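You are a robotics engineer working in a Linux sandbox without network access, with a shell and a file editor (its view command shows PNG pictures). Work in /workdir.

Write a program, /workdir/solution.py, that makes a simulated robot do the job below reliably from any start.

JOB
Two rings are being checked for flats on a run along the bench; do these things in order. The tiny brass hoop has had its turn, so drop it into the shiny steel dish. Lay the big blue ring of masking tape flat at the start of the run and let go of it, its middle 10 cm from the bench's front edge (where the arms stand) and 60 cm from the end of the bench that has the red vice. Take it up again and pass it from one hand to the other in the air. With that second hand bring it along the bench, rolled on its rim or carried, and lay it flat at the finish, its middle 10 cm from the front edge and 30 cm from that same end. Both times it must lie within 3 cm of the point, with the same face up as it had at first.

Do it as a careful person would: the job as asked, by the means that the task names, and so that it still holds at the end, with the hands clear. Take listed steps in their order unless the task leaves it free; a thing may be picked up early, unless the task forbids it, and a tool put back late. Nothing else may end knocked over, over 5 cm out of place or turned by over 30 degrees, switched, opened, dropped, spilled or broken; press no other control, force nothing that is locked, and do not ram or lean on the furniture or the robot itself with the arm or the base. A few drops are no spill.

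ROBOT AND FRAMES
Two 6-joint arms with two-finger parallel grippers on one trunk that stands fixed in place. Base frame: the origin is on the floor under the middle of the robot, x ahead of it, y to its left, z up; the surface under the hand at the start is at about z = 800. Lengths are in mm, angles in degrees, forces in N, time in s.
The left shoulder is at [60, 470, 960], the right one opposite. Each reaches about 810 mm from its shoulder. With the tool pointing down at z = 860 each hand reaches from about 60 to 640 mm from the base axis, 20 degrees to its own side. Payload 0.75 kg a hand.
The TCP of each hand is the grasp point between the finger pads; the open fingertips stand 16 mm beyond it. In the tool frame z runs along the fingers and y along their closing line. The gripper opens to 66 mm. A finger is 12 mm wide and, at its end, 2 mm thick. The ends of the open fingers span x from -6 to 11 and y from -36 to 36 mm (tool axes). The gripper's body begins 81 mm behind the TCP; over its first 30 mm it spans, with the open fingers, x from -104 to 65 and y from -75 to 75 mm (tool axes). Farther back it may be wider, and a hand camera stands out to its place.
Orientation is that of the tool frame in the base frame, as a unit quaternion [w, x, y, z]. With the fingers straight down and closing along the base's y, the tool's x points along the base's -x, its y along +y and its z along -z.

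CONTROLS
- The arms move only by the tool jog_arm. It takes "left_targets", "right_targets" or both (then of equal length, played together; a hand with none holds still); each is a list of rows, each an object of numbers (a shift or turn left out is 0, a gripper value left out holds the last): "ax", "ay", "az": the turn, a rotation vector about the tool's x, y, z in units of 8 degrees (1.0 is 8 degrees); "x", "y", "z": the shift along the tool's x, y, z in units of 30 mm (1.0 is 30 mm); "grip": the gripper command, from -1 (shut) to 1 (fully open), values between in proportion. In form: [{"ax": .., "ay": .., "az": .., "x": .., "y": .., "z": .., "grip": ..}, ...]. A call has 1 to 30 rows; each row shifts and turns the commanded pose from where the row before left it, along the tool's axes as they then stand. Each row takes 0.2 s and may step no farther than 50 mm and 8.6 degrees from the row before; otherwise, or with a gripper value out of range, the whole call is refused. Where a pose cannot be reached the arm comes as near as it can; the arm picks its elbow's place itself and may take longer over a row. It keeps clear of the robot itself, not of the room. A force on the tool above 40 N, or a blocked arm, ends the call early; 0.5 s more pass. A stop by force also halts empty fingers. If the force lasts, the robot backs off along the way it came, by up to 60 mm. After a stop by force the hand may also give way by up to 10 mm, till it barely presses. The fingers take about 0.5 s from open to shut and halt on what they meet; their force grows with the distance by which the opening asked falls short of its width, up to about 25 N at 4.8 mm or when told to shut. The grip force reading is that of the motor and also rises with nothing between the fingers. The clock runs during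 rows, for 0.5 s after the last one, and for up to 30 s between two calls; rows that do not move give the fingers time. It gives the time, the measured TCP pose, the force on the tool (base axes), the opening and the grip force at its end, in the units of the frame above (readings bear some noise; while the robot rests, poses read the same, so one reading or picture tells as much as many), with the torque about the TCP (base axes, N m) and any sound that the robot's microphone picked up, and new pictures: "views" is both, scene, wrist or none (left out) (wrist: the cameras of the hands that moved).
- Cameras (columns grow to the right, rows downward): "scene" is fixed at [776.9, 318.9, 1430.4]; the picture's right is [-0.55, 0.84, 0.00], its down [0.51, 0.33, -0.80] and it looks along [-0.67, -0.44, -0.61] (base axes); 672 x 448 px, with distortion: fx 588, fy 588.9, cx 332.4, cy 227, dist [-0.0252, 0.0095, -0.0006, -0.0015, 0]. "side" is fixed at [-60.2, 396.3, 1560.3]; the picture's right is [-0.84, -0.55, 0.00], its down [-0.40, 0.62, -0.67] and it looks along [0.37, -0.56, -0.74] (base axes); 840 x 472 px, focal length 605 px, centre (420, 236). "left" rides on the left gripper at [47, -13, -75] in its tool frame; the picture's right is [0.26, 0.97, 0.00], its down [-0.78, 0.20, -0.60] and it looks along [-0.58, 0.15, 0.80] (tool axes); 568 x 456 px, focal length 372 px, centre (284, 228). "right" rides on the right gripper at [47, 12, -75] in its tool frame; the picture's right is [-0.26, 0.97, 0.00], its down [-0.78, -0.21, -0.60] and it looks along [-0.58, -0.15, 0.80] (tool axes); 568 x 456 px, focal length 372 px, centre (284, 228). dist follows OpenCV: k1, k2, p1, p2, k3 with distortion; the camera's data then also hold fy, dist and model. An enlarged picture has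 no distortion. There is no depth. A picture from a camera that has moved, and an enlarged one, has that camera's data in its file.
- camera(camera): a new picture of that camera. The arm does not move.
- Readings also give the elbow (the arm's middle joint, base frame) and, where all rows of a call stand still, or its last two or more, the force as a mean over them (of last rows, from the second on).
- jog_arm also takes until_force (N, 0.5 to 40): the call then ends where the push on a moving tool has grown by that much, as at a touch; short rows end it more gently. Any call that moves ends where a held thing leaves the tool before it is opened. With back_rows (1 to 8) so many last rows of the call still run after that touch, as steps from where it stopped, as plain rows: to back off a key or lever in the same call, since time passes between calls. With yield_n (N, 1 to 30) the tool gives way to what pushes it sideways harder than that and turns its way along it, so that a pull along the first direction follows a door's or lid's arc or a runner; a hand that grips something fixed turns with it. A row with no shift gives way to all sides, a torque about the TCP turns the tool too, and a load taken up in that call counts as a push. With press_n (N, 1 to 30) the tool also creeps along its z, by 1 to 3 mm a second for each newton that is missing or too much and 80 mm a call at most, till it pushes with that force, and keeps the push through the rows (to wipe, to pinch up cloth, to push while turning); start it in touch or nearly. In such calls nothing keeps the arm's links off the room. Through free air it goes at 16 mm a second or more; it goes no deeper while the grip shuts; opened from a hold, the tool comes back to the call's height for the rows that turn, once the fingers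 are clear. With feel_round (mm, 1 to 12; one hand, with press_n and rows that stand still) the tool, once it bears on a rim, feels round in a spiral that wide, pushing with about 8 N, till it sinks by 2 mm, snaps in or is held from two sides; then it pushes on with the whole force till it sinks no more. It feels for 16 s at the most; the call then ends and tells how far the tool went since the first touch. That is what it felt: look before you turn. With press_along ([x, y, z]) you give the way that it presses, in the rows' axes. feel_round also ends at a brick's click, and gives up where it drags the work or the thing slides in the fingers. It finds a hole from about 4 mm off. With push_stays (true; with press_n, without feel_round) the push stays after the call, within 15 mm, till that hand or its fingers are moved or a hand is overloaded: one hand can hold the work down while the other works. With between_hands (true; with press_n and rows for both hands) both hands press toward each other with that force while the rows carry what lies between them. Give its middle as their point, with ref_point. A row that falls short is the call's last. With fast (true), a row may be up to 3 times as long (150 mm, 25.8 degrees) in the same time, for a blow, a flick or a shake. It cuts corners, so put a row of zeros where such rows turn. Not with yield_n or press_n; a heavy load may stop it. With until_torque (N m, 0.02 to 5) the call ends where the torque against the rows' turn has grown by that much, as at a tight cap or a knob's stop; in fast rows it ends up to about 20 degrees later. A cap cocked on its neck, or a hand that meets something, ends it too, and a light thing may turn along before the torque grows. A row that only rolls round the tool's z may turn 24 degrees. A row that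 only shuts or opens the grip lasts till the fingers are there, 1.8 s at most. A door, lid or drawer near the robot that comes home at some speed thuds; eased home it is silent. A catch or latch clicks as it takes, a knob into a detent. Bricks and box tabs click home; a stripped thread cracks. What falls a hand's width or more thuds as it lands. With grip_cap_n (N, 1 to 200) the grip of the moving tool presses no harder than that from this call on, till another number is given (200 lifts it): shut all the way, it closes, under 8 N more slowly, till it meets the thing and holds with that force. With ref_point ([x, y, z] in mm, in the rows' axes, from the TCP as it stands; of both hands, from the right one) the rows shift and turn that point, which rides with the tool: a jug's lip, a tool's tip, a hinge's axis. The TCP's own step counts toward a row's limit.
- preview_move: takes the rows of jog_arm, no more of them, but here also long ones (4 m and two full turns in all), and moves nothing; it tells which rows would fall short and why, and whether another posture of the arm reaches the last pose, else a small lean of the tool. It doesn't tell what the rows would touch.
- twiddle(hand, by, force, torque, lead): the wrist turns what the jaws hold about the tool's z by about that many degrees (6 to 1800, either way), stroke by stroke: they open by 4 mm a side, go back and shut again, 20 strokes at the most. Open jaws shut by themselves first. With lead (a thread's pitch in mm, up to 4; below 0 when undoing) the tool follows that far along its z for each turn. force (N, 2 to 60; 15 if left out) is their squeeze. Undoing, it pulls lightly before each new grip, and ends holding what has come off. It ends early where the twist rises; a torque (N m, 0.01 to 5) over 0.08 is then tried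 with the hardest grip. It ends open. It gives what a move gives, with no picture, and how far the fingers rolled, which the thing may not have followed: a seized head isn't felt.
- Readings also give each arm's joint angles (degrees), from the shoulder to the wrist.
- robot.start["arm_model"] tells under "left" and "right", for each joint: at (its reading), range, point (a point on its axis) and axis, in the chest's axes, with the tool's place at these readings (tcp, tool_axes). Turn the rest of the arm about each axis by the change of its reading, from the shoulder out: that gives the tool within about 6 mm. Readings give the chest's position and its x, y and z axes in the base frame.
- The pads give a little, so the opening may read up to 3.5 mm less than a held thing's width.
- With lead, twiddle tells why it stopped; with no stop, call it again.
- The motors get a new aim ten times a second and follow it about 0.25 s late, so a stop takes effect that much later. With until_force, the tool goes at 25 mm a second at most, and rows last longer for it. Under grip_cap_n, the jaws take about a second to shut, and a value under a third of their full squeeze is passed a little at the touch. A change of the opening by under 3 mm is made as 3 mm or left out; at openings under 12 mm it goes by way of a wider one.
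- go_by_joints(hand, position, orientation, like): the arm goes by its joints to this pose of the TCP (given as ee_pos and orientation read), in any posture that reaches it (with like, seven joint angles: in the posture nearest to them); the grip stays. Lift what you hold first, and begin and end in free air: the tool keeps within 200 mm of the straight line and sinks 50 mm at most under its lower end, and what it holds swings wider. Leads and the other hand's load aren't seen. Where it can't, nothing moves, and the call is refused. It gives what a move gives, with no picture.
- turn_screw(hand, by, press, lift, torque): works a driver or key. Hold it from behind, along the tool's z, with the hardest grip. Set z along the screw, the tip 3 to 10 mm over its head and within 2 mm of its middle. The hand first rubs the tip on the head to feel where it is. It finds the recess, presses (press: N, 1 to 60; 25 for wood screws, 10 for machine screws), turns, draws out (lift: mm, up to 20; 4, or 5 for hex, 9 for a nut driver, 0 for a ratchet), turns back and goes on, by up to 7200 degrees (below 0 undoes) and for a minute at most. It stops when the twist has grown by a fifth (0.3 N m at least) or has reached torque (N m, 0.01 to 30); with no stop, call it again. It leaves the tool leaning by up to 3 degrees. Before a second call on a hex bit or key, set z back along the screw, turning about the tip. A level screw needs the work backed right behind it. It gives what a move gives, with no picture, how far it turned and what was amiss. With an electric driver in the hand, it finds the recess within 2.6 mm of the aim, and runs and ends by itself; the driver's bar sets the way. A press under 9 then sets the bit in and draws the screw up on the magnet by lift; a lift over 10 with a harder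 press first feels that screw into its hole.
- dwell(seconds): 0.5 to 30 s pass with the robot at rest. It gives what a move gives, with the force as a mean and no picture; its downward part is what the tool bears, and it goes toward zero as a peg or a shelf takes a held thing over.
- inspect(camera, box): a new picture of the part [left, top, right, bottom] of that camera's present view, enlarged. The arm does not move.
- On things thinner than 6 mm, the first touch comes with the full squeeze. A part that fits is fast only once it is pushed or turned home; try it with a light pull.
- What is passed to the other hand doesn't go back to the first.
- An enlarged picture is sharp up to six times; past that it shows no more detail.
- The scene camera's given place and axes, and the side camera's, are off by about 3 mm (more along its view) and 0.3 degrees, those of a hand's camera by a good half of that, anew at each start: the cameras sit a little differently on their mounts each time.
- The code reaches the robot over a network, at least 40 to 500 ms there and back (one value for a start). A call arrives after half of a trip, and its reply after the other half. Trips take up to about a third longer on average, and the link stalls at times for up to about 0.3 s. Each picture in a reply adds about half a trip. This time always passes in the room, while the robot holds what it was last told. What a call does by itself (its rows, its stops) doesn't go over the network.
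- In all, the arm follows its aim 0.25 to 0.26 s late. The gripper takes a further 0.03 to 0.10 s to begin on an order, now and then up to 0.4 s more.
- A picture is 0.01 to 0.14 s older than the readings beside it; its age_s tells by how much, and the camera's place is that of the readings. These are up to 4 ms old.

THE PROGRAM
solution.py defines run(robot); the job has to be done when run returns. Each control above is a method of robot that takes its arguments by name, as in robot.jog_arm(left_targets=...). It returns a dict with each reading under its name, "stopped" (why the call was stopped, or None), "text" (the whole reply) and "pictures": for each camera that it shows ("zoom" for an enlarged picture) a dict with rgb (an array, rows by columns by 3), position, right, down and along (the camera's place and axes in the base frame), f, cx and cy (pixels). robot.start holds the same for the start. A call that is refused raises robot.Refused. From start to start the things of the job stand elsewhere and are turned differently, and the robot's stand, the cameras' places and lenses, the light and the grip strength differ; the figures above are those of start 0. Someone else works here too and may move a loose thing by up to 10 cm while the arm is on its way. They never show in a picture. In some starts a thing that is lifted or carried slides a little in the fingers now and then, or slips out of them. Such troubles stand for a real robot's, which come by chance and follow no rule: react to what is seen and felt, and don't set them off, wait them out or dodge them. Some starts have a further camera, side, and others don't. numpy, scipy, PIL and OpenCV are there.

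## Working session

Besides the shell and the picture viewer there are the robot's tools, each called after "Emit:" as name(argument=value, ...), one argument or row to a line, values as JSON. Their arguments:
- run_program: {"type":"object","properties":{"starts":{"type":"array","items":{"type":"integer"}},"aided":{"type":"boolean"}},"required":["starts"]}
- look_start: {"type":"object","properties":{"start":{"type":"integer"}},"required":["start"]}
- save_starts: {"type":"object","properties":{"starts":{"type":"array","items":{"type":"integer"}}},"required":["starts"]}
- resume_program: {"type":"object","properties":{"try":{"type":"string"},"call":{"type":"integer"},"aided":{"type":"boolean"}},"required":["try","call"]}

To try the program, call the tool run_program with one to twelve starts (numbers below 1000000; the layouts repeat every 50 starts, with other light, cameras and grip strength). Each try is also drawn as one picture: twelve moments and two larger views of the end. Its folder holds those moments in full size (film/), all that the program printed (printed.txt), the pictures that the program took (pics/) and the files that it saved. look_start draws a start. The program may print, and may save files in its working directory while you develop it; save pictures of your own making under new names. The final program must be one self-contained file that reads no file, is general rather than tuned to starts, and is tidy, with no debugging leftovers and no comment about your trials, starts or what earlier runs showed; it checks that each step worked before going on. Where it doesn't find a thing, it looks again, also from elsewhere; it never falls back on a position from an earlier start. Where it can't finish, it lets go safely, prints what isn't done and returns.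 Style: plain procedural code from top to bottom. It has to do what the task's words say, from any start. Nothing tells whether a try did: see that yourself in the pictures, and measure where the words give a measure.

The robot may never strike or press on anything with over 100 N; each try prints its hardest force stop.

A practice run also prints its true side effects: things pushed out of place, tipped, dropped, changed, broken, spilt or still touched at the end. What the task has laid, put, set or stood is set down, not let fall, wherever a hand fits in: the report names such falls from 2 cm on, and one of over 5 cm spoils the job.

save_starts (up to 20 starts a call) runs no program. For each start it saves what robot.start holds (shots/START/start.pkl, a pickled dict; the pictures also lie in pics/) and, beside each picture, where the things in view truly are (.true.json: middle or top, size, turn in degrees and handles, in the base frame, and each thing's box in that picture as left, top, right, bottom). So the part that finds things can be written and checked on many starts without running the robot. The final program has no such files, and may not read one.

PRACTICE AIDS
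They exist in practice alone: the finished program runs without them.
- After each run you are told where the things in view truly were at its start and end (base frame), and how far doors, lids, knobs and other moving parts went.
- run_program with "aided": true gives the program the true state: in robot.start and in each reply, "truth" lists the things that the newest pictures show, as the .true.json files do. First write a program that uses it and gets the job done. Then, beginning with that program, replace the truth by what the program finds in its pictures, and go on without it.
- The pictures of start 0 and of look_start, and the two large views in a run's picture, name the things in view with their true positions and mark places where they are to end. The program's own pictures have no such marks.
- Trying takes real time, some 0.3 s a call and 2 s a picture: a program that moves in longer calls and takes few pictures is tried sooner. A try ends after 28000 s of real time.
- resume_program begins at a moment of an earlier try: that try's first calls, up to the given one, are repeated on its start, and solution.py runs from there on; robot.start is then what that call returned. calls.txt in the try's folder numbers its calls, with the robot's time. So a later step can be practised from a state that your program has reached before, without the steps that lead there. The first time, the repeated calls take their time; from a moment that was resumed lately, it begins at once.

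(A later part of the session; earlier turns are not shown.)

```bash
cd /workdir && sed -n 520,1000p solution.py
```

```text
def measure_mount(arm, views):
    """Tell from the dark, open fingers in a hand's views how its camera sits on the hand."""
    brightest = blur(np.max([view.rgb.sum(-1) for view in views], axis=0), 0.8)
    view = views[0]

    def seen(points, mount):
        local = (points - view.origin - mount) @ view.axes.T
        return view.centre + view.f * local[:, :2] / local[:, 2:]

    corners = np.array([[7.5, -33.6, 16.7], [7.5, 33.6, 16.7]])
    for darkness in (0.55, 0.47, 0.4):
        dark = (brightest < darkness * np.median(brightest[:100])).astype(np.uint8)
        _, patches, sizes, _ = cv2.connectedComponentsWithStats(cv2.morphologyEx(dark, cv2.MORPH_OPEN, np.ones((2, 2))))
        pixels = np.argwhere((patches > 0) & (sizes[patches, cv2.CC_STAT_AREA] > 3000))[:, ::-1]
        found = []
        for expected, beyond in zip(seen(corners, 0), seen(corners + [[2, 2, 0], [2, -2, 0]], 0)):
            near = pixels[length(pixels - expected) < 35]
            if len(near):
                found.append(near[np.argmax(near @ (beyond - expected))])
        if len(found) == 2:
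            fit = least_squares(lambda mount: np.r_[(seen(corners, mount) - found).ravel(), mount / 3], np.zeros(3))
            if fit.cost < 20:
                arm.mount = fit.x
                return


def find_edge(job, views, outward):
    """A point and the outward normal of the innermost long line where the wood ends, or None."""
    xs, ys = np.arange(100.0, 520.0), np.arange(-800.0, 800.0)
    stride = np.round(level(outward)[:2]).astype(int)
    steps = []
    for view in views:
        flat = blur(flatten(job, view, xs, ys), 0.8)
        shade = np.log(flat.sum(-1) + 30)
        inner, outer = (np.roll(shade, stride * k, (0, 1)) for k in (2, -2))
        fall = np.nan_to_num(inner - outer)
        steepest = (fall >= np.roll(fall, stride, (0, 1))) & (fall > np.roll(fall, -stride, (0, 1)))
        lasting = np.roll(shade, stride * 5, (0, 1)) - np.roll(shade, -stride * 5, (0, 1)) > 0.15
        rows, columns = np.nonzero(steepest & lasting & (fall > 0.15) & np.roll(is_wood(flat), stride * 5, (0, 1)))
        steps.append(np.stack([xs[rows], ys[columns]], -1))
    steps = np.concatenate(steps)
    lines = []
    for normal in level(outward + np.arange(-6.0, 6.1, 0.2))[:, :2]:
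        votes = np.convolve(np.histogram(steps @ normal, np.arange(-900, 900))[0], np.ones(3), "same")
        lines += [(votes[k], k - 899.5, normal) for k in np.nonzero(votes > 90)[0]]
    if not lines:
        return None
    middle = np.mean([camera_pose(job, view)[0][:2] for view in views], axis=0)
    lines = [line for line in lines if line[0] > 0.5 * max(line[0] for line in lines)]
    innermost = min(offset - middle @ normal for _, offset, normal in lines)
    lines = [(votes, offset, normal) for votes, offset, normal in lines if offset - middle @ normal < innermost + 8]
    _, offset, normal = max(lines, key=lambda line: line[0])
    steps = steps[np.abs(steps @ normal - offset) < 2]
    across = np.linalg.svd(steps - steps.mean(0), full_matrices=False)[2][1]
    return above(steps.mean(0), 0), np.r_[across * np.sign(across @ normal), 0]


def vice_side(job, views):
    """The side, 1 for left and -1 for right, on which the big red vice stands; None if it is not seen."""
    xs, ys = np.arange(400.0, 900.0, 3), np.arange(-600.0, 600.0, 3)
    flats = [flatten(job, view, xs, ys, 30) for view in views]
    red = np.any([flat[..., 0] > np.maximum(50, 2.2 * flat[..., 1:].max(-1)) for flat in flats], axis=0)
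    solid = cv2.morphologyEx(red.astype(np.uint8), cv2.MORPH_OPEN, np.ones((7, 7)))
    more_on_left = 9 * (solid * np.sign(ys) * (np.abs(ys) > 170)).sum()
    return np.sign(more_on_left) if abs(more_on_left) > 1200 else None


def blueness(rgb):
    rest = rgb[..., :2].max(-1)
    return (rgb[..., 2] - rest) / (rgb[..., 2] + rest + 40)


def band(inner, outer, step):
    """A filter that takes the mean between two radii, on a grid of this step."""
    reach = np.arange(-int(outer / step), int(outer / step) + 1) * step
    radius = np.hypot(reach, reach[:, None])
    inside = ((radius >= inner) & (radius <= outer)).astype(np.float32)
    return inside / inside.sum()


def filtered(image, kernel):
    return cv2.filter2D(np.nan_to_num(image.astype(np.float32)), -1, kernel, borderType=cv2.BORDER_CONSTANT)


def fit_roll(job, views, centre, axis):
    """The roll's pose, as its middle and its upper axis, fitted to the outline of its blue; or None."""
    origins, rays = [], []
    for view in views:
        shade = blueness(blur(view.rgb, 0.8))
        blue = (shade > 0).astype(np.uint8) & cv2.dilate((shade > 0.08).astype(np.uint8), np.ones((7, 7)))
        beside_brown = cv2.dilate(blur(view.rgb[..., 0] - view.rgb[..., 2], 0.8), np.ones((5, 5))) > 25
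        outline = (cv2.morphologyEx(blue, cv2.MORPH_GRADIENT, np.ones((3, 3))) > 0) & beside_brown
        origin, axes = camera_pose(job, view)
        seen = unit((np.argwhere(outline)[:, ::-1] - view.centre) / view.f @ axes[:2] + axes[2])
        seen = seen[length(np.cross(seen, centre - origin)) < ROLL_OUTER + 35]
        rays.append(seen[::len(seen) // 300 + 1])
        origins.append(np.tile(origin, (len(rays[-1]), 1)))
    origins, rays = np.concatenate(origins), np.concatenate(rays)
    if len(rays) < 80:
        return None

    def gaps(values):
        frame = turn([values[3], values[4], 0]) @ tipped(axis)
        start, way = (origins - centre - values[:3]) @ frame, rays @ frame
        top, bottom = ((side * ROLL_HEIGHT / 2 - start[:, 2]) / np.minimum(way[:, 2], -0.05) for side in (1, -1))
        nearest = np.clip(-(start * way)[:, :2].sum(1) / ((way[:, :2] ** 2).sum(1) + 1e-9), top, bottom)
        outer = length((start + nearest[:, None] * way)[:, :2]) - ROLL_OUTER
        inner = length((start + top[:, None] * way)[:, :2]) - ROLL_BLUE
        return np.where(np.abs(outer) < np.abs(inner), outer, inner)

    def residuals(values, scale):
        return np.r_[np.sign(gaps(values)) * np.sqrt(np.log1p((gaps(values) / scale) ** 2)), values / 10]

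    values = np.zeros(5)
    for scale in (8.0, 3.0, 1.0):
        values = least_squares(residuals, values, args=(scale,), max_nfev=30).x
    if np.mean(np.abs(gaps(values)) < 1.5) < 0.65:
        return None
    return centre + values[:3], turn([values[3], values[4], 0]) @ axis


def roll_score(flat, step):
    """How much each place of a view from above looks like the middle of a big blue ring."""
    blue = blueness(flat) > 0.08
    ring = filtered(blue, band(ROLL_BLUE + 1, ROLL_OUTER - 1, step)) - filtered(blue, band(0, ROLL_INNER, step))
    return 5 * np.maximum(ring, 0) ** 2


def roundness(flat, inner, outer, step, faint):
    """For each place, how far the edges between two radii run round it; fainter edges count less."""
    ring = band(inner, outer, step)
    reach = np.arange(len(ring), dtype=np.float32) - len(ring) // 2
    double = 2 * np.arctan2(reach, reach[:, None])
    along, across = np.gradient(np.log(flat + 20), axis=(0, 1))
    energy = blur((along ** 2 + across ** 2).sum(-1), 1.0) + faint ** 2
    return (filtered((along ** 2 - across ** 2).sum(-1) / energy, ring * np.cos(double))
            + filtered(2 * (along * across).sum(-1) / energy, ring * np.sin(double)))


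def warmth(flat):
    return (flat[..., 0] - flat[..., 2]) / (flat[..., 0] + flat[..., 2] + 20)


def dish_score(flat, step):
    """How much each place looks like the middle of a round rim that is greyer inside than outside."""
    disc, around = band(0, DISH_RADIUS - 3, step), band(DISH_RADIUS + 3, DISH_RADIUS + 12, step)
    lit = (flat[..., 0] > 60) & (blueness(flat) < 0.08)
    inside, outside = (filtered(lit * warmth(flat), part) / np.maximum(filtered(lit, part), 0.3)
                       for part in (disc, around))
    steel = np.clip((outside - inside) / 0.09, 0, 1) * np.clip(filtered(lit, disc) / 0.5, 0, 1)
    return np.maximum(roundness(flat, DISH_RADIUS - 1.5, DISH_RADIUS + 1.5, step, 0.05) - 0.2, 0) * steel


def hoop_score(flat, step):
    """How much each place looks like the middle of a small ring."""
    return np.maximum(roundness(flat, HOOP_RADIUS - 1.8, HOOP_RADIUS + 1.8, step, 0.03) - 0.3, 0)


def brass_score(flat, step):
    """How much each place looks like the middle of a small ring that is yellower than the steel under it."""
    ring, inside, outside = (filtered(warmth(flat), band(*radii, step)) for radii in ((5, 7), (0, 3), (9, 11)))
    return hoop_score(flat, step) * np.clip((ring - np.maximum(inside, outside)) / 0.03, 0, 1)


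def brassiness(flat):
    """How much warmer in colour each place is than all that is close round it."""
    warm = np.nan_to_num(warmth(blur(flat, 0.6)))
    return np.clip(cv2.morphologyEx(warm, cv2.MORPH_TOPHAT, np.ones((9, 9))) / 0.1 - 0.2, 0, 1)


# For each thing: its score, the height of what is seen, the reach of the score, and the step of its grid.
LOOKS = {"roll": (roll_score, ROLL_HEIGHT, 60, 2.0), "dish": (dish_score, DISH_HEIGHT, 65, 1.5),
         "hoop": (hoop_score, 0.7 * HOOP_HEIGHT, 12, 0.6),
         "hoop in dish": (brass_score, DISH_FLOOR + HOOP_HEIGHT, 12, 0.6)}


def search_grid(job, name, point, radius, step):
    """The rows and columns of a grid round the point, and where on it the thing may be."""
    reach = LOOKS[name][2]
    xs, ys = (np.arange(point[k] - radius - reach, point[k] + radius + reach, step) for k in (0, 1))
    xs = xs[xs > PLATFORM_X - reach]

    def distance(place):
        return np.hypot(xs[:, None] - place[0], ys - place[1])

    depth = (xs[:, None] - job.corner[0]) * job.inward[0] + (ys - job.corner[1]) * job.inward[1]
    possible = (distance(point) < radius) & (depth < CLEAR_DEPTH + 80)
    if name == "hoop":
        possible &= (distance(job.places["dish"]) > DISH_RADIUS - 3) & (depth < CLEAR_DEPTH + 10)
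    return xs, ys, possible


def best_place(job, name, views, point, radius):
    """The best score of a thing within this radius of the point, and the place that has it."""
    score_of, height, _, step = LOOKS[name]
    xs, ys, possible = search_grid(job, name, point, radius, step)
    score = possible * sum(score_of(blur(flatten(job, softened(view), xs, ys, height), 0.6), step) for view in views)
    return score.max(), above(np.array([xs[0], ys[0]]) + step * peak_of(score), 0)


def upright_hoop(job, name, views, point, radius):
    """The best score of a hoop that stands on its rim, its place and its heading; it takes two views to score."""
    xs, ys, possible = search_grid(job, name, point, radius, 1.0)
    middle = HOOP_RADIUS + 0.5 + (DISH_FLOOR if name == "hoop in dish" else 0)
    asides, rises, _ = HOOP_RADIUS * level(np.arange(-72, 73, 36)).T
    layers = [sum(brassiness(flatten(job, softened(view), xs, ys, middle + rise)) for view in views) for rise in rises]

    def either_side(layer, shift):
        return [np.roll(layer, side * np.rint(shift[:2]).astype(int), (0, 1)) for side in (1, -1)]

    best = []
    for heading in range(0, 180, 15):
        rim = np.concatenate([either_side(layer, aside * level(heading)) for layer, aside in zip(layers, asides)])
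        beyond = np.max(either_side(layers[2], 2 * HOOP_RADIUS * level(heading)), axis=0)
        score = possible * np.maximum(rim.mean(0) - rim.std(0) - beyond - 1, 0)
        best.append((score.max(), above(np.array([xs[0], ys[0]]) + peak_of(score), 0), heading))
    return max(best, key=lambda each: each[0])


def find_on_rim(job, name, views, point, radius):
    """Note where the hoop is, if the views clearly show it on its rim within this radius of the point."""
    score, place, _ = upright_hoop(job, name, views, point, radius)
    if score < 1.5:
        return False
    job.places[name] = place
    return True


def find(job, name, views, point, radius, least=0.3):
    """Note where a thing lies, if the views show it within this radius of the point."""
    score, place = best_place(job, name, views, point, radius)
    if score < least:
        return False
    if name == "roll":
        centre = above(place, ROLL_HEIGHT / 2)
        fitted = fit_roll(job, views, centre, UP) or fit_roll(job, views[-1:], centre, UP)
        if fitted is None:
            return False
        place, job.roll_axis = fitted
        if job.roll_axis[2] > 0.997 and place[2] < BENCH_Z + (ROLL_HEIGHT + DISH_HEIGHT) / 2:
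            place, job.roll_axis = above(place, ROLL_HEIGHT / 2), UP
    job.places[name] = place
    return True


# ---------------------------------------------------------------- choosing poses

def on_bench(job, from_front, from_end):
    return job.corner + np.multiply.outer(from_front, job.inward) + np.multiply.outer(from_end, job.along)


def apart(points, place):
    """The level distance between places."""
    return length((points - place)[..., :2])


def free_spot(job, point, size, others):
    """The clear place nearest to the point for a thing of this radius; others are (place, distance) to keep."""
    spots = above(point, 0) + (np.arange(0.0, 200.0)[:, None, None] * level(np.arange(0, 360, 5))).reshape(-1, 3)
    depth = (spots - job.corner) @ job.inward
    free = (depth > size + 10) & (depth < CLEAR_DEPTH + 20 - size)
    for place, distance in others:
        free &= apart(spots, place) >= distance
    return spots[np.argmax(free)]


def crowding(job, point, rotation, opening, carrying=None):
    """How near the hand comes to the bench and to things: 0 if it is well clear, infinite if it touches.

    The gap between the fingers counts as part of the hand.
    """
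    fingers = [TIP + [edge * (5 + 0.2 * back), across * (opening / 2 + 2 + 0.42 * back), -back]
               for back in range(0, 80, 8) for edge in (-1, 1) for across in np.linspace(-1, 1, 9)]
    body = [(x, y, -81) for x in (-25, 35) for y in range(-75, 76, 25)]
    body += [(x, y, z) for x, z in ((-104, -94), (-70, -81), (65, -75)) for y in (-30, 0, 30)]
    points = point + np.r_[fingers, body] @ rotation.T
    height = points[:, 2] - BENCH_Z
    gaps = [height[len(fingers):] - 5,
            np.maximum(points[:, 0] - PLATFORM_X, height - 35),
            np.maximum(CLEAR_DEPTH + 25 - (points - job.corner) @ job.inward, height - 25)]
    walls = {"dish": (DISH_RADIUS - 6, DISH_RADIUS + 1, DISH_HEIGHT), "roll": (ROLL_INNER, ROLL_OUTER, ROLL_HEIGHT)}
    for name, (inner, outer, top) in walls.items():
        if name in job.places and name != carrying:
            radius = apart(points, job.places[name])
            gaps.append(np.max([inner - radius, radius - outer, height - top], axis=0))
    gap = np.concatenate(gaps).min()
    return np.inf if gap < 2 else 4 * max(1 - gap / 20, 0) ** 2


def strain(arm, point, rotation):
    """How near a pose is to the arm's limits: 0 if it is easy, infinite if it is beyond them.

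    A nearly straight elbow costs much, as the joints' friction then reads as a force that stops the arm.
    """
    azimuth = azimuth_of(point - arm.points[1])
    near = np.array([-arm.sign * azimuth, 25, 90, 0, 60, arm.sign * (heading_of(arm, rotation) - azimuth)])
    joints = readings_for(arm, point, rotation, near)
    if joints is None:
        return np.inf
    elbow, wrist = joints[2], joints[4]
    spare = min((joints - arm.limits[:, 0]).min() - 6, (arm.limits[:, 1] - joints).min() - 6, elbow - 30, wrist - 14)
    return np.inf if spare < 0 else max(1 - spare / 30, 0) ** 2 + max(52 - elbow, 0) ** 2 / 70


def option(arm, point, rotation, cost, **more):
    """A pose to choose from, with the pose from which the hand comes to it."""
    return SimpleNamespace(**{"arm": arm, "point": point, "rotation": rotation, "cost": cost,
                              "before": point - BACK_OFF * rotation[:, 2], **more})


def choose(job, options, opening, carrying=None, sequel=lambda chosen: 0.0):
    """The option of least cost in all, with that of its sequel; None if none is possible."""
    for each in options:
        each.cost += crowding(job, each.point, each.rotation, opening, carrying)
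    best = None
    for each in sorted(options, key=lambda each: each.cost):
        limit = best.cost if best else np.inf
        if each.cost >= limit:
            break
        each.cost += max(strain(each.arm, point, each.rotation) for point in (each.point, each.before))
        if each.cost < limit:
            each.cost += sequel(each)
        if each.cost < limit:
            best = each
    return best


def twist(arm, heading):
    """A small cost for turning a hand away from where it looks now."""
    return abs(heading_of(arm, facing(heading)) - heading_of(arm, hand_pose(arm)[1])) / 400


# ---------------------------------------------------------------- looking for things

def look_down_on(job, point, heading=0.0):
    """Aim the camera of an empty hand at a place, along the heading if it can; gives that hand, or None."""
    options = []
    for arm in job.arms.values():
        camera = job.first_views[arm.name]
        for turned in range(-90, 91, 15):
            for lean in (20, 0):
                rotation = facing(heading + turned, lean)
                place = above(point, 0) - rotation @ (camera.origin + 230 * camera.axes[2])
                cost = abs(turned) / 200 - lean / 100 + 0.3 * arm.parked
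                options.append(option(arm, place, rotation, cost, before=place))
    chosen = choose(job, [each for each in options if not (job.held and job.held.arm is each.arm)], 66.0)
    if chosen is None:
        return None
    travel(job, chosen.arm, chosen.point, chosen.rotation, 20.0)
    set_opening(job, chosen.arm, 66.0)
    return chosen.arm


def seek(job, name):
    """Find a thing: near where it was last seen, then with the arms aside, then with the hands' cameras."""
    def found(views, point, radius, least=0.3):
        return (find(job, name, views, point, radius, least)
                or name == "hoop" and find_on_rim(job, name, views, point, radius))

    last = job.places.get(name)
    if last is not None and found(glance(job, last, 160), last, 120):
        return
    for arm in job.arms.values():
        park(job, arm)
    middle = on_bench(job, 130.0, 480.0)
    views = [view for camera in job.camera_errors for view in survey(job, camera)]
    spots = [on_bench(job, depth, distance) for distance in range(180, 850, 110) for depth in (60.0, 190.0)]
    for spot in sorted(spots, key=lambda spot: apart(spot, middle if last is None else last)):
        if found(views, middle, 400, 0.7):
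            return
        arm = look_down_on(job, spot)
        if arm:
            views.append(look(job, arm.name))
    if not found(views, middle, 400):
        raise Failed(f"the {name} is nowhere to be seen")


def come_to(job, chosen, name):
    """Bring a hand to where its way in to a thing begins; False if the thing is no longer where it was."""
    planned = job.places[name]
    travel(job, chosen.arm, chosen.before, chosen.rotation)
    seek(job, name)
    if apart(job.places[name], planned) > 7:
        return False
    return is_at(chosen.arm, chosen.before) or travel(job, chosen.arm, chosen.before, chosen.rotation)


def hand_views(job, arm, poses):
    """Views from a hand at poses given as (x, y, height, heading, lean) for the left one."""
    views = []
    for x, y, height, heading, lean in poses:
        travel(job, arm, above((x, y * arm.sign), height), facing(heading * arm.sign, lean), 30.0)
        views.append(look(job, arm.name))
    return views


def calibrate(job):
    """Bring both arms and the cameras into one frame; gives the views that this took.

    A fixed camera that agrees with no other view is not used from then on.
    """
    for arm in job.arms.values():
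        park(job, arm)
    tiles = [survey(job, camera) for camera in job.camera_errors]
    sheets = [join(job, views) for views in tiles if views]
    for sheet in sheets[1:]:
        register(job, sheet, sheets[:1])
    seen = [view for views in tiles for view in views]
    wrist_nudges = [0.0, *(5 * sign * np.eye(12)[joint] for joint in (3, 4, 5) for sign in (1, -1))]
    for arm in job.arms.values():
        linked = 0
        for shift in (0, 70):
            views = hand_views(job, arm, [(x + shift, *rest) for x, *rest in CALIBRATION_POSES])
            measure_mount(arm, views)
            for view in views:
                linked += register(job, softened(view), sheets, [0.0] if linked else wrist_nudges)
            seen += views
            if linked >= 3:
                break
        if linked < 2:
            raise Failed(f"the {arm.name} hand's camera does not recognise the bench")
    adjust(job, job.links, [*job.camera_errors, *SIDES], (0.4,))
    trusted = {view.camera for link in job.links for view in (link.view, link.sheet)}
    job.camera_errors = {camera: error for camera, error in job.camera_errors.items() if camera in trusted}
    return [view for view in seen if view.camera in trusted]


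def get_bearings(job):
    """Calibrate, find the corner of the bench at the vice, and find the three things."""
    views = calibrate(job)
    side = vice_side(job, views)
    for arm in job.arms.values():
        if side is None:
            views += hand_views(job, arm, [(480, 420, 180, 0, 0), (460, 200, 180, 20, 0)])
            side = vice_side(job, views)
    if side is None:
        raise Failed("the red vice is nowhere to be seen")
    job.second, job.first = sorted(job.arms.values(), key=lambda arm: -side * arm.sign)
    for x, y in ((330, 360), (400, 460), (300, 260), (380, 600)):
        views += hand_views(job, job.second, [(x, y, 180, 90, 10)])
        steep = [view for view in views if view.camera in SIDES and camera_pose(job, view)[1][2, 2] < -0.87]
        front, end = find_edge(job, steep, 180), find_edge(job, views[-1:], 90 * side)
        if front and end:
            break
    else:
        raise Failed("the edges of the bench are nowhere to be seen")
    job.inward, job.along = -front[1], np.cross(UP, front[1]) * side
    job.corner = front[0] + job.along * (job.along @ (end[0] - front[0]))
    job.start, job.finish = (on_bench(job, FROM_FRONT, distance) for distance in (START_FROM_END, FINISH_FROM_END))
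    for name in ("dish", "roll", "hoop"):
        if not find(job, name, views, on_bench(job, 130.0, 480.0), 400, 0.7):
            seek(job, name)


# ---------------------------------------------------------------- the hoop and the dish

def grips_hoop(arm):
    return HOOP_RADIUS < arm.opening < 2 * HOOP_RADIUS + 3


def hoop_pinch(arm, place, heading, lean):
    """The pose in which the fingertips stand on the bench either side of the hoop."""
    rotation = facing(heading, lean)
    lowest = 5 * abs(np.sin(np.radians(lean)))
    point = above(place, lowest) - rotation @ TIP - level(heading) * np.clip(lean / 5.5, -5.7, 5.7)
    return option(arm, point, rotation, abs(lean) / 8, heading=heading, lean=lean)


def hoop_release(job, arm):
    """The best pose in which this hand lets the hoop go inside the dish, or None."""
    dish = job.places["dish"]
    azimuth = azimuth_of(dish - arm.points[1])
    options = []
    for turned in (0, -30, 30, -60, 60, -90, 90):
        for lean, short, height in ((0, 0, 6), (0, 12, 6), (12, 8, 7), (24, 8, 8), (35, 8, 9), (45, 14, 12)):
            rotation = turn(-lean * level(azimuth + 90)) @ facing(azimuth + turned)
            point = above(dish - short * level(azimuth), DISH_FLOOR + height) - rotation @ TIP
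            cost = lean / 40 + short / 100 + abs(turned) / 400
            options.append(option(arm, point, rotation, cost, before=point + (OVER_DISH - DISH_FLOOR - height) * UP))
    return choose(job, options, 24.0)
```

```bash
cd /workdir && sed -n 1000,1500p solution.py
```

```text
    return choose(job, options, 24.0)


def hides_hoop(job, pinch):
    """Whether the dish or the roll stands between the hoop and the camera of a hand in this pose."""
    hoop = job.places["hoop"]
    sight = pinch.point + pinch.rotation @ job.first_views[pinch.arm.name].origin - hoop
    passing = hoop + sight * DISH_HEIGHT / sight[2]
    return min(apart(passing, job.places[name]) for name in ("dish", "roll")) < ROLL_OUTER + HOOP_RADIUS


def take_hoop(job, tried):
    """Pinch the hoop off the bench, if possible in another way than those tried; gives the hand, or None."""
    releases = {arm.name: hoop_release(job, arm) for arm in job.arms.values()}
    options = [hoop_pinch(arm, job.places["hoop"], heading, lean) for arm in job.arms.values()
               for heading in range(-180, 180, 15) for lean in (0, -12, -24, -35, 12, 24)]
    near_edge = (job.places["hoop"] - job.corner) @ job.inward < 25
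    for each in options:
        release = releases[each.arm.name]
        each.cost += (release.cost if release else 10) + abs(each.heading) / 300
        each.cost += 3 * near_edge * abs(each.rotation[:, 1] @ job.inward) + 5 * hides_hoop(job, each)
        each.cost += sum(each.arm is other.arm and abs(each.heading - other.heading) < 20 for other in tried)
    pinch = choose(job, options, HOOP_OPENING)
    if pinch is None:
        return None
    tried.append(pinch)
    arm = pinch.arm
    set_opening(job, arm, HOOP_OPENING)
    if not travel(job, arm, pinch.before, pinch.rotation):
        return None
    for height in (None, 5.0):
        if height and not close_in(job, arm, pinch.point + height * UP, pinch.rotation):
            break
        if not find(job, "hoop", [look(job, arm.name)], job.places["hoop"], 8, 0.2):
            break
        pinch = hoop_pinch(arm, job.places["hoop"], pinch.heading, pinch.lean)
    else:
        move(job, arm, pinch.point - 3 * UP, pinch.rotation, 4.0, free=False)
        set_opening(job, arm, 0.0, 18.0)
        for _ in range(8):
            # Fingers that drag on the bench stop short of the hoop.
            if arm.opening > 2 * HOOP_RADIUS + 1.5:
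                ease(job, arm, 0.8)
        if grips_hoop(arm):
            job.held = SimpleNamespace(arm=arm, height=pinch.point[2] - BENCH_Z, centre=TIP)
            move(job, arm, pinch.point + OVER_DISH * UP, pinch.rotation, 12.0, free=False)
            if grips_hoop(arm):
                return arm
            job.held = None
        set_opening(job, arm, HOOP_OPENING)
    if hand_pose(arm)[0][2] < BENCH_Z + 45:
        back_off(job, arm)
    return None


def shove(job, place, headings, run_up, height, beyond):
    """Push with shut fingers at this height along the best of these headings, from short of a place to beyond it."""
    def sequel(push):
        return strain(push.arm, push.end, push.rotation) + min(crowding(job, push.end, push.rotation, 0.0), 5)

    options = []
    for heading, arm, turned, lean in product(headings, job.arms.values(), (0, 180, 90, -90), (0, -18, -35)):
        way = level(heading)
        pose = hoop_pinch(arm, place, heading + turned, lean)
        point, cost = pose.point + height * UP, pose.cost + 1 - way @ job.inward
        options.append(option(arm, point - run_up * way, pose.rotation, cost, end=point + beyond * way))
    push = choose(job, options, 0.0, sequel=sequel)
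    if push and travel(job, push.arm, push.before, push.rotation):
        set_opening(job, push.arm, 0.0, 8.0)
        if close_in(job, push.arm, push.point, push.rotation):
            move(job, push.arm, push.end, push.rotation, 3.0, free=False)
        back_off(job, push.arm)
        set_opening(job, push.arm, 66.0)


def topple_hoop(job):
    """See whether the hoop stands on its rim, and if so push it over."""
    place = job.places["hoop"]
    views = glance(job, place, 50)
    for heading in (60, -60):
        arm = look_down_on(job, place, heading)
        if arm:
            views.append(look(job, arm.name))
    flat_score = best_place(job, "hoop", views, place, 35)[0]
    score, place, heading = upright_hoop(job, "hoop", views, place, 35)
    if score > max(flat_score, 0.6):
        shove(job, place, (heading + 90, heading - 90), 15.0, 7.0, 3.0)


def free_hoop(job):
    """Push the dish or the roll a little away if its wall leaves the fingers no room at the hoop."""
    for name, inner, outer in (("dish", 0.0, DISH_RADIUS), ("roll", ROLL_INNER, ROLL_OUTER)):
        offset = job.places["hoop"] - above(job.places[name], 0)
        inside = length(offset) < inner
        wall = inner if inside else outer
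        if abs(length(offset) - wall) < (24 if inside else 17):
            job.homes.setdefault(name, job.places[name])
            heading = azimuth_of(offset) + (0 if inside else 180)
            shove(job, job.places[name] + wall * unit(offset), [heading], 22.0, 15.0, 16.0)
            seek(job, name)
            seek(job, "hoop")


def release_hoop(job, arm):
    """Carry the hoop to the dish and let it go low inside; True if it was let go there."""
    for _ in range(4):
        release = hoop_release(job, arm)
        if release is None or not grips_hoop(arm):
            break
        ready = come_to(job, release, "dish") and grips_hoop(arm)
        if ready and close_in(job, arm, release.point, release.rotation, 3.0):
            held = grips_hoop(arm)
            set_opening(job, arm, 24.0)
            job.held = None
            move(job, arm, release.before, release.rotation, 16.0, free=False)
            return held
    here, now = hand_pose(arm)
    job.places["hoop"] = above(here, 0)
    if grips_hoop(arm):
        # Set it down where both hands reach it.
        others = [(job.places["dish"], DISH_RADIUS + 50), (job.places["roll"], ROLL_OUTER + 50)]
        job.places["hoop"] = free_spot(job, on_bench(job, 40.0, -job.corner @ job.along), 20.0, others)
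        pinch = hoop_pinch(arm, job.places["hoop"], -45 * arm.sign, 0)
        travel(job, arm, pinch.before, pinch.rotation)
        close_in(job, arm, pinch.point + 3 * UP, pinch.rotation)
        set_opening(job, arm, HOOP_OPENING)
        back_off(job, arm)
    job.held = None
    return False


def hoop_in_dish(job):
    """Whether the hoop is seen in the dish, from one of several sides."""
    earlier = []
    for heading in (0, 60, -60):
        look_down_on(job, job.places["dish"], heading)
        views = glance(job, job.places["dish"], 60)
        find(job, "dish", views, job.places["dish"], 120)
        if find(job, "hoop in dish", views, job.places["dish"], DISH_RADIUS - 6, 0.15):
            return True
        earlier = [view for view in earlier if view.camera in SIDES] + views
    return find_on_rim(job, "hoop in dish", earlier, job.places["dish"], DISH_RADIUS - 4)


def drop_hoop(job):
    tried = []
    for _ in range(10):
        free_hoop(job)
        arm = take_hoop(job, tried)
        if arm:
            release_hoop(job, arm)
            if hoop_in_dish(job):
                return
        else:
            topple_hoop(job)
        seek(job, "hoop")
    raise Failed("the hoop cannot be brought to the dish")


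def shift_dish(job, place):
    """Draw the dish to a place, with shut fingers against the inside of its wall."""
    for _ in range(4):
        dish = job.places["dish"]
        if apart(dish, place) < 4:
            break
        pull = place - dish + unit(place - dish) * (DISH_RADIUS - 10)
        inside = above(dish, DISH_FLOOR + 7)
        options = [option(arm, inside - facing(heading) @ TIP, facing(heading), twist(arm, heading))
                   for arm in job.arms.values() for heading in range(-90, 91, 30)]
        chosen = choose(job, options, 0.0, sequel=lambda each: strain(each.arm, each.point + pull, each.rotation))
        if chosen is None:
            raise Failed("the dish is in the way and out of reach")
        arm = chosen.arm
        if come_to(job, chosen, "dish"):
            set_opening(job, arm, 0.0, 8.0)
            if close_in(job, arm, chosen.point, chosen.rotation):
                move(job, arm, chosen.point + pull, chosen.rotation, 6.0, free=False)
                move(job, arm, chosen.point + pull - 15 * unit(pull), chosen.rotation, 12.0, free=False)
            back_off(job, arm)
            park(job, arm)
            seek(job, "dish")


def make_room(job, goal):
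    """Shift the dish a little if it keeps the roll from the goal."""
    dish = job.places["dish"]
    if apart(roll_spot(job, goal), goal) > LEEWAY:
        job.homes.setdefault("dish", dish)
        shift_dish(job, free_spot(job, dish, DISH_RADIUS, [(goal, ROLL_TO_DISH), (job.places["roll"], ROLL_TO_DISH)]))


# ---------------------------------------------------------------- the roll

def roll_pinch(arm, centre, axis, heading, lean, side):
    """The pose in which a hand pinches the roll's wall, with the roll's middle on this side of its y."""
    rotation = tipped(axis) @ facing(heading, lean)
    wall = centre + 3.5 * axis - side * (ROLL_OUTER + ROLL_INNER) / 2 * rotation[:, 1]
    point = wall - rotation @ PINCH
    hold = SimpleNamespace(arm=arm, height=(point - centre) @ axis + ROLL_HEIGHT / 2,
                           centre=rotation.T @ (centre - point), axis=rotation.T @ axis)
    return option(arm, point, rotation, 0.0, heading=heading, lean=lean, side=side, hold=hold)


def holding(hold, place, height, heading):
    """The hand's pose in which the held roll is flat, with its underside at this height over the place."""
    rotation = facing(heading) @ tipped(-hold.axis).T
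    return above(place, height + ROLL_HEIGHT / 2) - rotation @ hold.centre, rotation


def roll_landing(job, hold, place, heading):
    """The best pose in which to lay the held roll at the place, turning it little from this heading; or None."""
    options = []
    for turned in range(-180, 180, 15):
        point, rotation = holding(hold, place, 0.0, heading + turned)
        swing = heading_of(hold.arm, rotation) - heading_of(hold.arm, facing(heading))
        options.append(option(hold.arm, point, rotation, abs(swing) / 150,
                              before=point + CARRY_HEIGHT * UP, heading=heading + turned))
    return choose(job, options, ROLL_OPENING, "roll")


def roll_spot(job, goal):
    """The place nearest to the goal at which the roll is clear of the dish."""
    return free_spot(job, goal, ROLL_OUTER, [(job.places["dish"], ROLL_TO_DISH)])


def still_held(job):
    """Whether the roll is still in the hand; notes how it sits there, or where it was lost."""
    hold = job.held
    here, now = hand_pose(hold.arm)
    centre, axis = here + now @ hold.centre, now @ hold.axis
    job.places["roll"] = centre
    if hold.arm.opening < 8:
        job.held = None
        return False
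    fitted = fit_roll(job, glance(job, centre, 90), centre, axis)
    if fitted:
        hold.centre, hold.axis = now.T @ (fitted[0] - here), now.T @ fitted[1]
    return True


def way_to(job, place, heading):
    """The places and heights by which the held roll gets to a place: round the dish, or else high over it."""
    here, dish = job.places["roll"], job.places["dish"]
    if apart(here, place) < 10:
        return [(place, CARRY_HEIGHT)]
    low = here[2] - ROLL_HEIGHT / 2 < BENCH_Z + CARRY_HEIGHT - 7
    ahead = job.along * np.sign((place - here) @ job.along)
    lanes = [dish + aside * job.inward for aside in (-126, 126, -118, 118, -111, 111)]
    detours = [[lane - reach * ahead, lane + reach * ahead] for lane in lanes for reach in (40, 70, 100, 125)
               if 40 < (lane - job.corner) @ job.inward < CLEAR_DEPTH - 15]
    for spare in (8, 0, -4):
        least = max(min(ROLL_TO_DISH + spare, apart(here, dish) - 2, apart(place, dish) - 2), ROLL_TO_DISH - 6)
        for stops in [[], *detours]:
            clear = apart(np.linspace([here, *stops], [*stops, place], 30), dish).min() > least
            poses = [holding(job.held, stop, CARRY_HEIGHT, heading) for stop in stops]
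            if clear and all(strain(job.held.arm, *pose) < 0.6 for pose in poses):
                return [(stop, CARRY_HEIGHT) for stop in [here] * int(low) + [*stops, place]]
    return [(here, OVER_DISH), (place, OVER_DISH), (place, CARRY_HEIGHT)]


def carry(job, place, heading):
    """Bring the held roll, flat, to the carrying height over the place; False if it is lost.

    The way is planned anew when the arm has been stopped or the roll has slid in the fingers.
    """
    for _ in range(6):
        for stop, height in way_to(job, place, heading):
            aim = holding(job.held, stop, height, heading)
            there = settle(job, job.held.arm, *aim, 3.0 if stop is place else 5.0, 18.0)
            if not still_held(job):
                return False
            if not there or length(holding(job.held, stop, height, heading)[0] - aim[0]) > 8:
                break
        else:
            return True
    raise Failed(f"the roll cannot be carried to {np.round(place[:2])}")


def take_roll(job, arm, leans, sides, sequel):
    """Pinch the roll's wall and lift it, in a grip that suits the sequel; False if that did not work."""
    for _ in range(4):
        centre, axis = job.places["roll"], job.roll_axis
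        options = [roll_pinch(arm, centre, axis, heading, lean, side)
                   for heading in range(-180, 180, 15) for lean in leans for side in sides]
        for each in options:
            each.cost += abs(each.lean - leans[0]) / 40 + twist(arm, each.heading)
        pinch = choose(job, options, ROLL_OPENING, "roll", sequel)
        if pinch is None:
            raise Failed(f"the roll lies where the {arm.name} hand cannot take it")
        if come_to(job, pinch, "roll"):
            break
    else:
        return False
    set_opening(job, arm, ROLL_OPENING)
    pinch = roll_pinch(arm, job.places["roll"], job.roll_axis, pinch.heading, pinch.lean, pinch.side)
    there = close_in(job, arm, pinch.point, pinch.rotation)
    seen = there and find(job, "roll", glance(job, centre, 90), centre, 40, 0.15)
    if seen and apart(job.places["roll"], centre) < 10:
        set_opening(job, arm, 0.0)
        if arm.opening > 10:
            job.held = pinch.hold
            return carry(job, job.places["roll"], pinch.heading)
        set_opening(job, arm, ROLL_OPENING)
    back_off(job, arm)
    return False


def lay_roll(job, goal):
    """Carry the held roll to the goal, set it down and let go; False if it is lost on the way."""
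    arm, place = job.held.arm, None
    for _ in range(3):
        find(job, "dish", glance(job, job.places["dish"], 160), job.places["dish"], 120)
        if place is not None and apart(place, job.places["dish"]) > ROLL_TO_DISH - 2:
            break
        place = roll_spot(job, goal)
        landing = roll_landing(job, job.held, place, heading_of(arm, hand_pose(arm)[1]))
        if landing is None:
            raise Failed(f"the {arm.name} hand cannot lay the roll at {np.round(place[:2])}")
        if not carry(job, place, landing.heading):
            return False
    close_in(job, arm, *holding(job.held, place, 5.0, landing.heading))
    if not still_held(job):
        back_off(job, arm)
        return False
    point, rotation = holding(job.held, place, 0.0, landing.heading)
    for beyond in (4, 9, 14):
        # The joints' friction may hold the roll a little short of the bench.
        move(job, arm, point - beyond * UP, rotation, 4.0, free=False)
        if not 2.5 < hand_pose(arm)[0][2] - point[2] < 12:
            break
    set_opening(job, arm, ROLL_OPENING)
    job.held = None
    back_off(job, arm)
    return True


def lies_at(job, goal):
    """Whether the roll was last seen flat on the bench, near enough to the goal."""
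    return job.roll_axis is UP and apart(job.places["roll"], goal) < LEEWAY + 7


def bring_roll(job, arm, goal):
    """Lay the roll at the goal with this hand, taking it up again as often as need be."""
    def sequel(pinch):
        landing = roll_landing(job, pinch.hold, roll_spot(job, goal), pinch.heading)
        return landing.cost if landing else np.inf

    for _ in range(8):
        if job.held is None:
            make_room(job, goal)
        laid = (job.held or take_roll(job, arm, (0, 18, -18, 35, -35), (1, -1), sequel)) and lay_roll(job, goal)
        seek(job, "roll")
        if laid and lies_at(job, goal):
            return
    raise Failed("the roll does not come to lie at its point")


def meeting(job, hold):
    """Where the held roll can best be passed on, nearest to the start: an option with the taker's pose."""
    def sequel(plan):
        return strain(job.first, *holding(hold, plan.place, CARRY_HEIGHT, plan.heading + 180))

    taker, options = job.second, []
    for along in range(0, 181, 20):
        for inward in (0, -30, 30):
            place = job.start - along * job.along + inward * job.inward
            centre = above(place, CARRY_HEIGHT + ROLL_HEIGHT / 2)
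            over_dish = max(ROLL_TO_DISH - apart(place, job.places["dish"]), 0)
            for turned in (0, -15, 15, -30, 30):
                each = roll_pinch(taker, centre, UP, 90 * taker.sign + turned, PASSING_LEAN, -taker.sign)
                each.place, each.cost = place, (along + abs(inward) + abs(turned)) / 200 + over_dish / 30
                options.append(each)
    return choose(job, options, ROLL_OPENING, "roll", sequel)


def hand_over(job):
    """Let the second hand take the held roll from the first, in the air; False if that did not work."""
    giver, taker = job.first, job.second
    plan = meeting(job, job.held)
    if plan is None:
        raise Failed("the hands cannot meet")
    if not carry(job, plan.place, plan.heading + 180):
        return False
    set_opening(job, taker, ROLL_OPENING)
    go(job, taker, plan.before - 60 * plan.rotation[:, 2], plan.rotation, 20.0)
    for step in ("before", "point"):
        if not still_held(job):
            break
        here, now = hand_pose(giver)
        centre, axis = here + now @ job.held.centre, now @ job.held.axis
        pinch = roll_pinch(taker, centre, axis, plan.heading, PASSING_LEAN, plan.side)
        if not close_in(job, taker, getattr(pinch, step), pinch.rotation):
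            break
    else:
        set_opening(job, taker, 0.0)
        if taker.opening > 10:
            set_opening(job, giver, ROLL_OPENING)
            job.held = pinch.hold
            passed = taker.opening > 10
            back_off(job, giver)
            park(job, giver)
            return still_held(job) or passed
        set_opening(job, taker, ROLL_OPENING)
    back_off(job, taker)
    park(job, taker)
    return False


def pass_roll(job):
    """Take the roll up again with the first hand and pass it to the second."""
    def sequel(pinch):
        return abs(heading_of(job.first, pinch.rotation) - 90 * job.first.sign) / 100

    for _ in range(8):
        if take_roll(job, job.first, (PASSING_LEAN,), (job.first.sign,), sequel) and hand_over(job):
            if job.held is None:
                seek(job, "roll")
            return
        if job.held:
            lay_roll(job, job.start)
        seek(job, "roll")
    raise Failed("the roll does not pass from hand to hand")


# ---------------------------------------------------------------- the whole job

def check_all(job):
    """Put back a dish that was shifted far, take the hands clear and see that all still holds."""
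    if "dish" in job.homes and apart(job.places["dish"], job.homes["dish"]) > 35:
        shift_dish(job, free_spot(job, job.homes["dish"], DISH_RADIUS, [(job.places["roll"], ROLL_TO_DISH)]))
    for _ in range(3):
        if not hoop_in_dish(job):
            seek(job, "hoop")
            drop_hoop(job)
        for arm in job.arms.values():
            park(job, arm)
        seek(job, "roll")
        if lies_at(job, job.finish):
            return
        bring_roll(job, job.second, job.finish)
    raise Failed("the roll does not stay at the finish")


def let_go(job):
    """Set down whatever is held, open the hands and take them clear."""
    for arm in job.arms.values():
        with suppress(Failed, job.robot.Refused):
            if job.held and job.held.arm is arm:
                here, now = hand_pose(arm)
                place = here + now @ job.held.centre
                spot = free_spot(job, place, ROLL_OUTER, [(job.places["dish"], ROLL_TO_DISH)])
                here += spot - above(place, 0)
                move(job, arm, here, now, 12.0, free=False)
                move(job, arm, above(here, job.held.height), now, 12.0, free=False)
                job.held = None
            set_opening(job, arm, ROLL_OPENING)
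    for arm in job.arms.values():
        with suppress(Failed, job.robot.Refused):
            if not arm.parked:
                back_off(job, arm)
            park(job, arm)


def make_job(robot):
    """All that is known of the robot and the things; the steps fill it in."""
    job = SimpleNamespace(robot=robot, arms={name: make_arm(robot.start, name) for name in SIDES},
                          links=[], places={}, homes={}, held=None)
    take_readings(job, robot.start)
    job.first_views = {camera: make_view(job, camera, picture) for camera, picture in robot.start["pictures"].items()}
    job.camera_errors = {camera: np.zeros(6) for camera in job.first_views if camera not in SIDES}
    return job


def tick_off(to_do):
    print(f"Done: {to_do.pop(0)}.")


def run(robot):
    job = make_job(robot)
    to_do = ["dropping the hoop into the dish", "laying the roll at the start", "passing the roll from hand to hand",
             "laying the roll at the finish", "the last check"]
    try:
        get_bearings(job)
        drop_hoop(job)
        tick_off(to_do)
        bring_roll(job, job.first, job.start)
        tick_off(to_do)
        pass_roll(job)
        tick_off(to_do)
        bring_roll(job, job.second, job.finish)
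        tick_off(to_do)
        check_all(job)
        tick_off(to_do)
    except Exception as trouble:
        print(f"Stopped because {trouble}. Not done: {'; '.join(to_do)}.")
    let_go(job)
```

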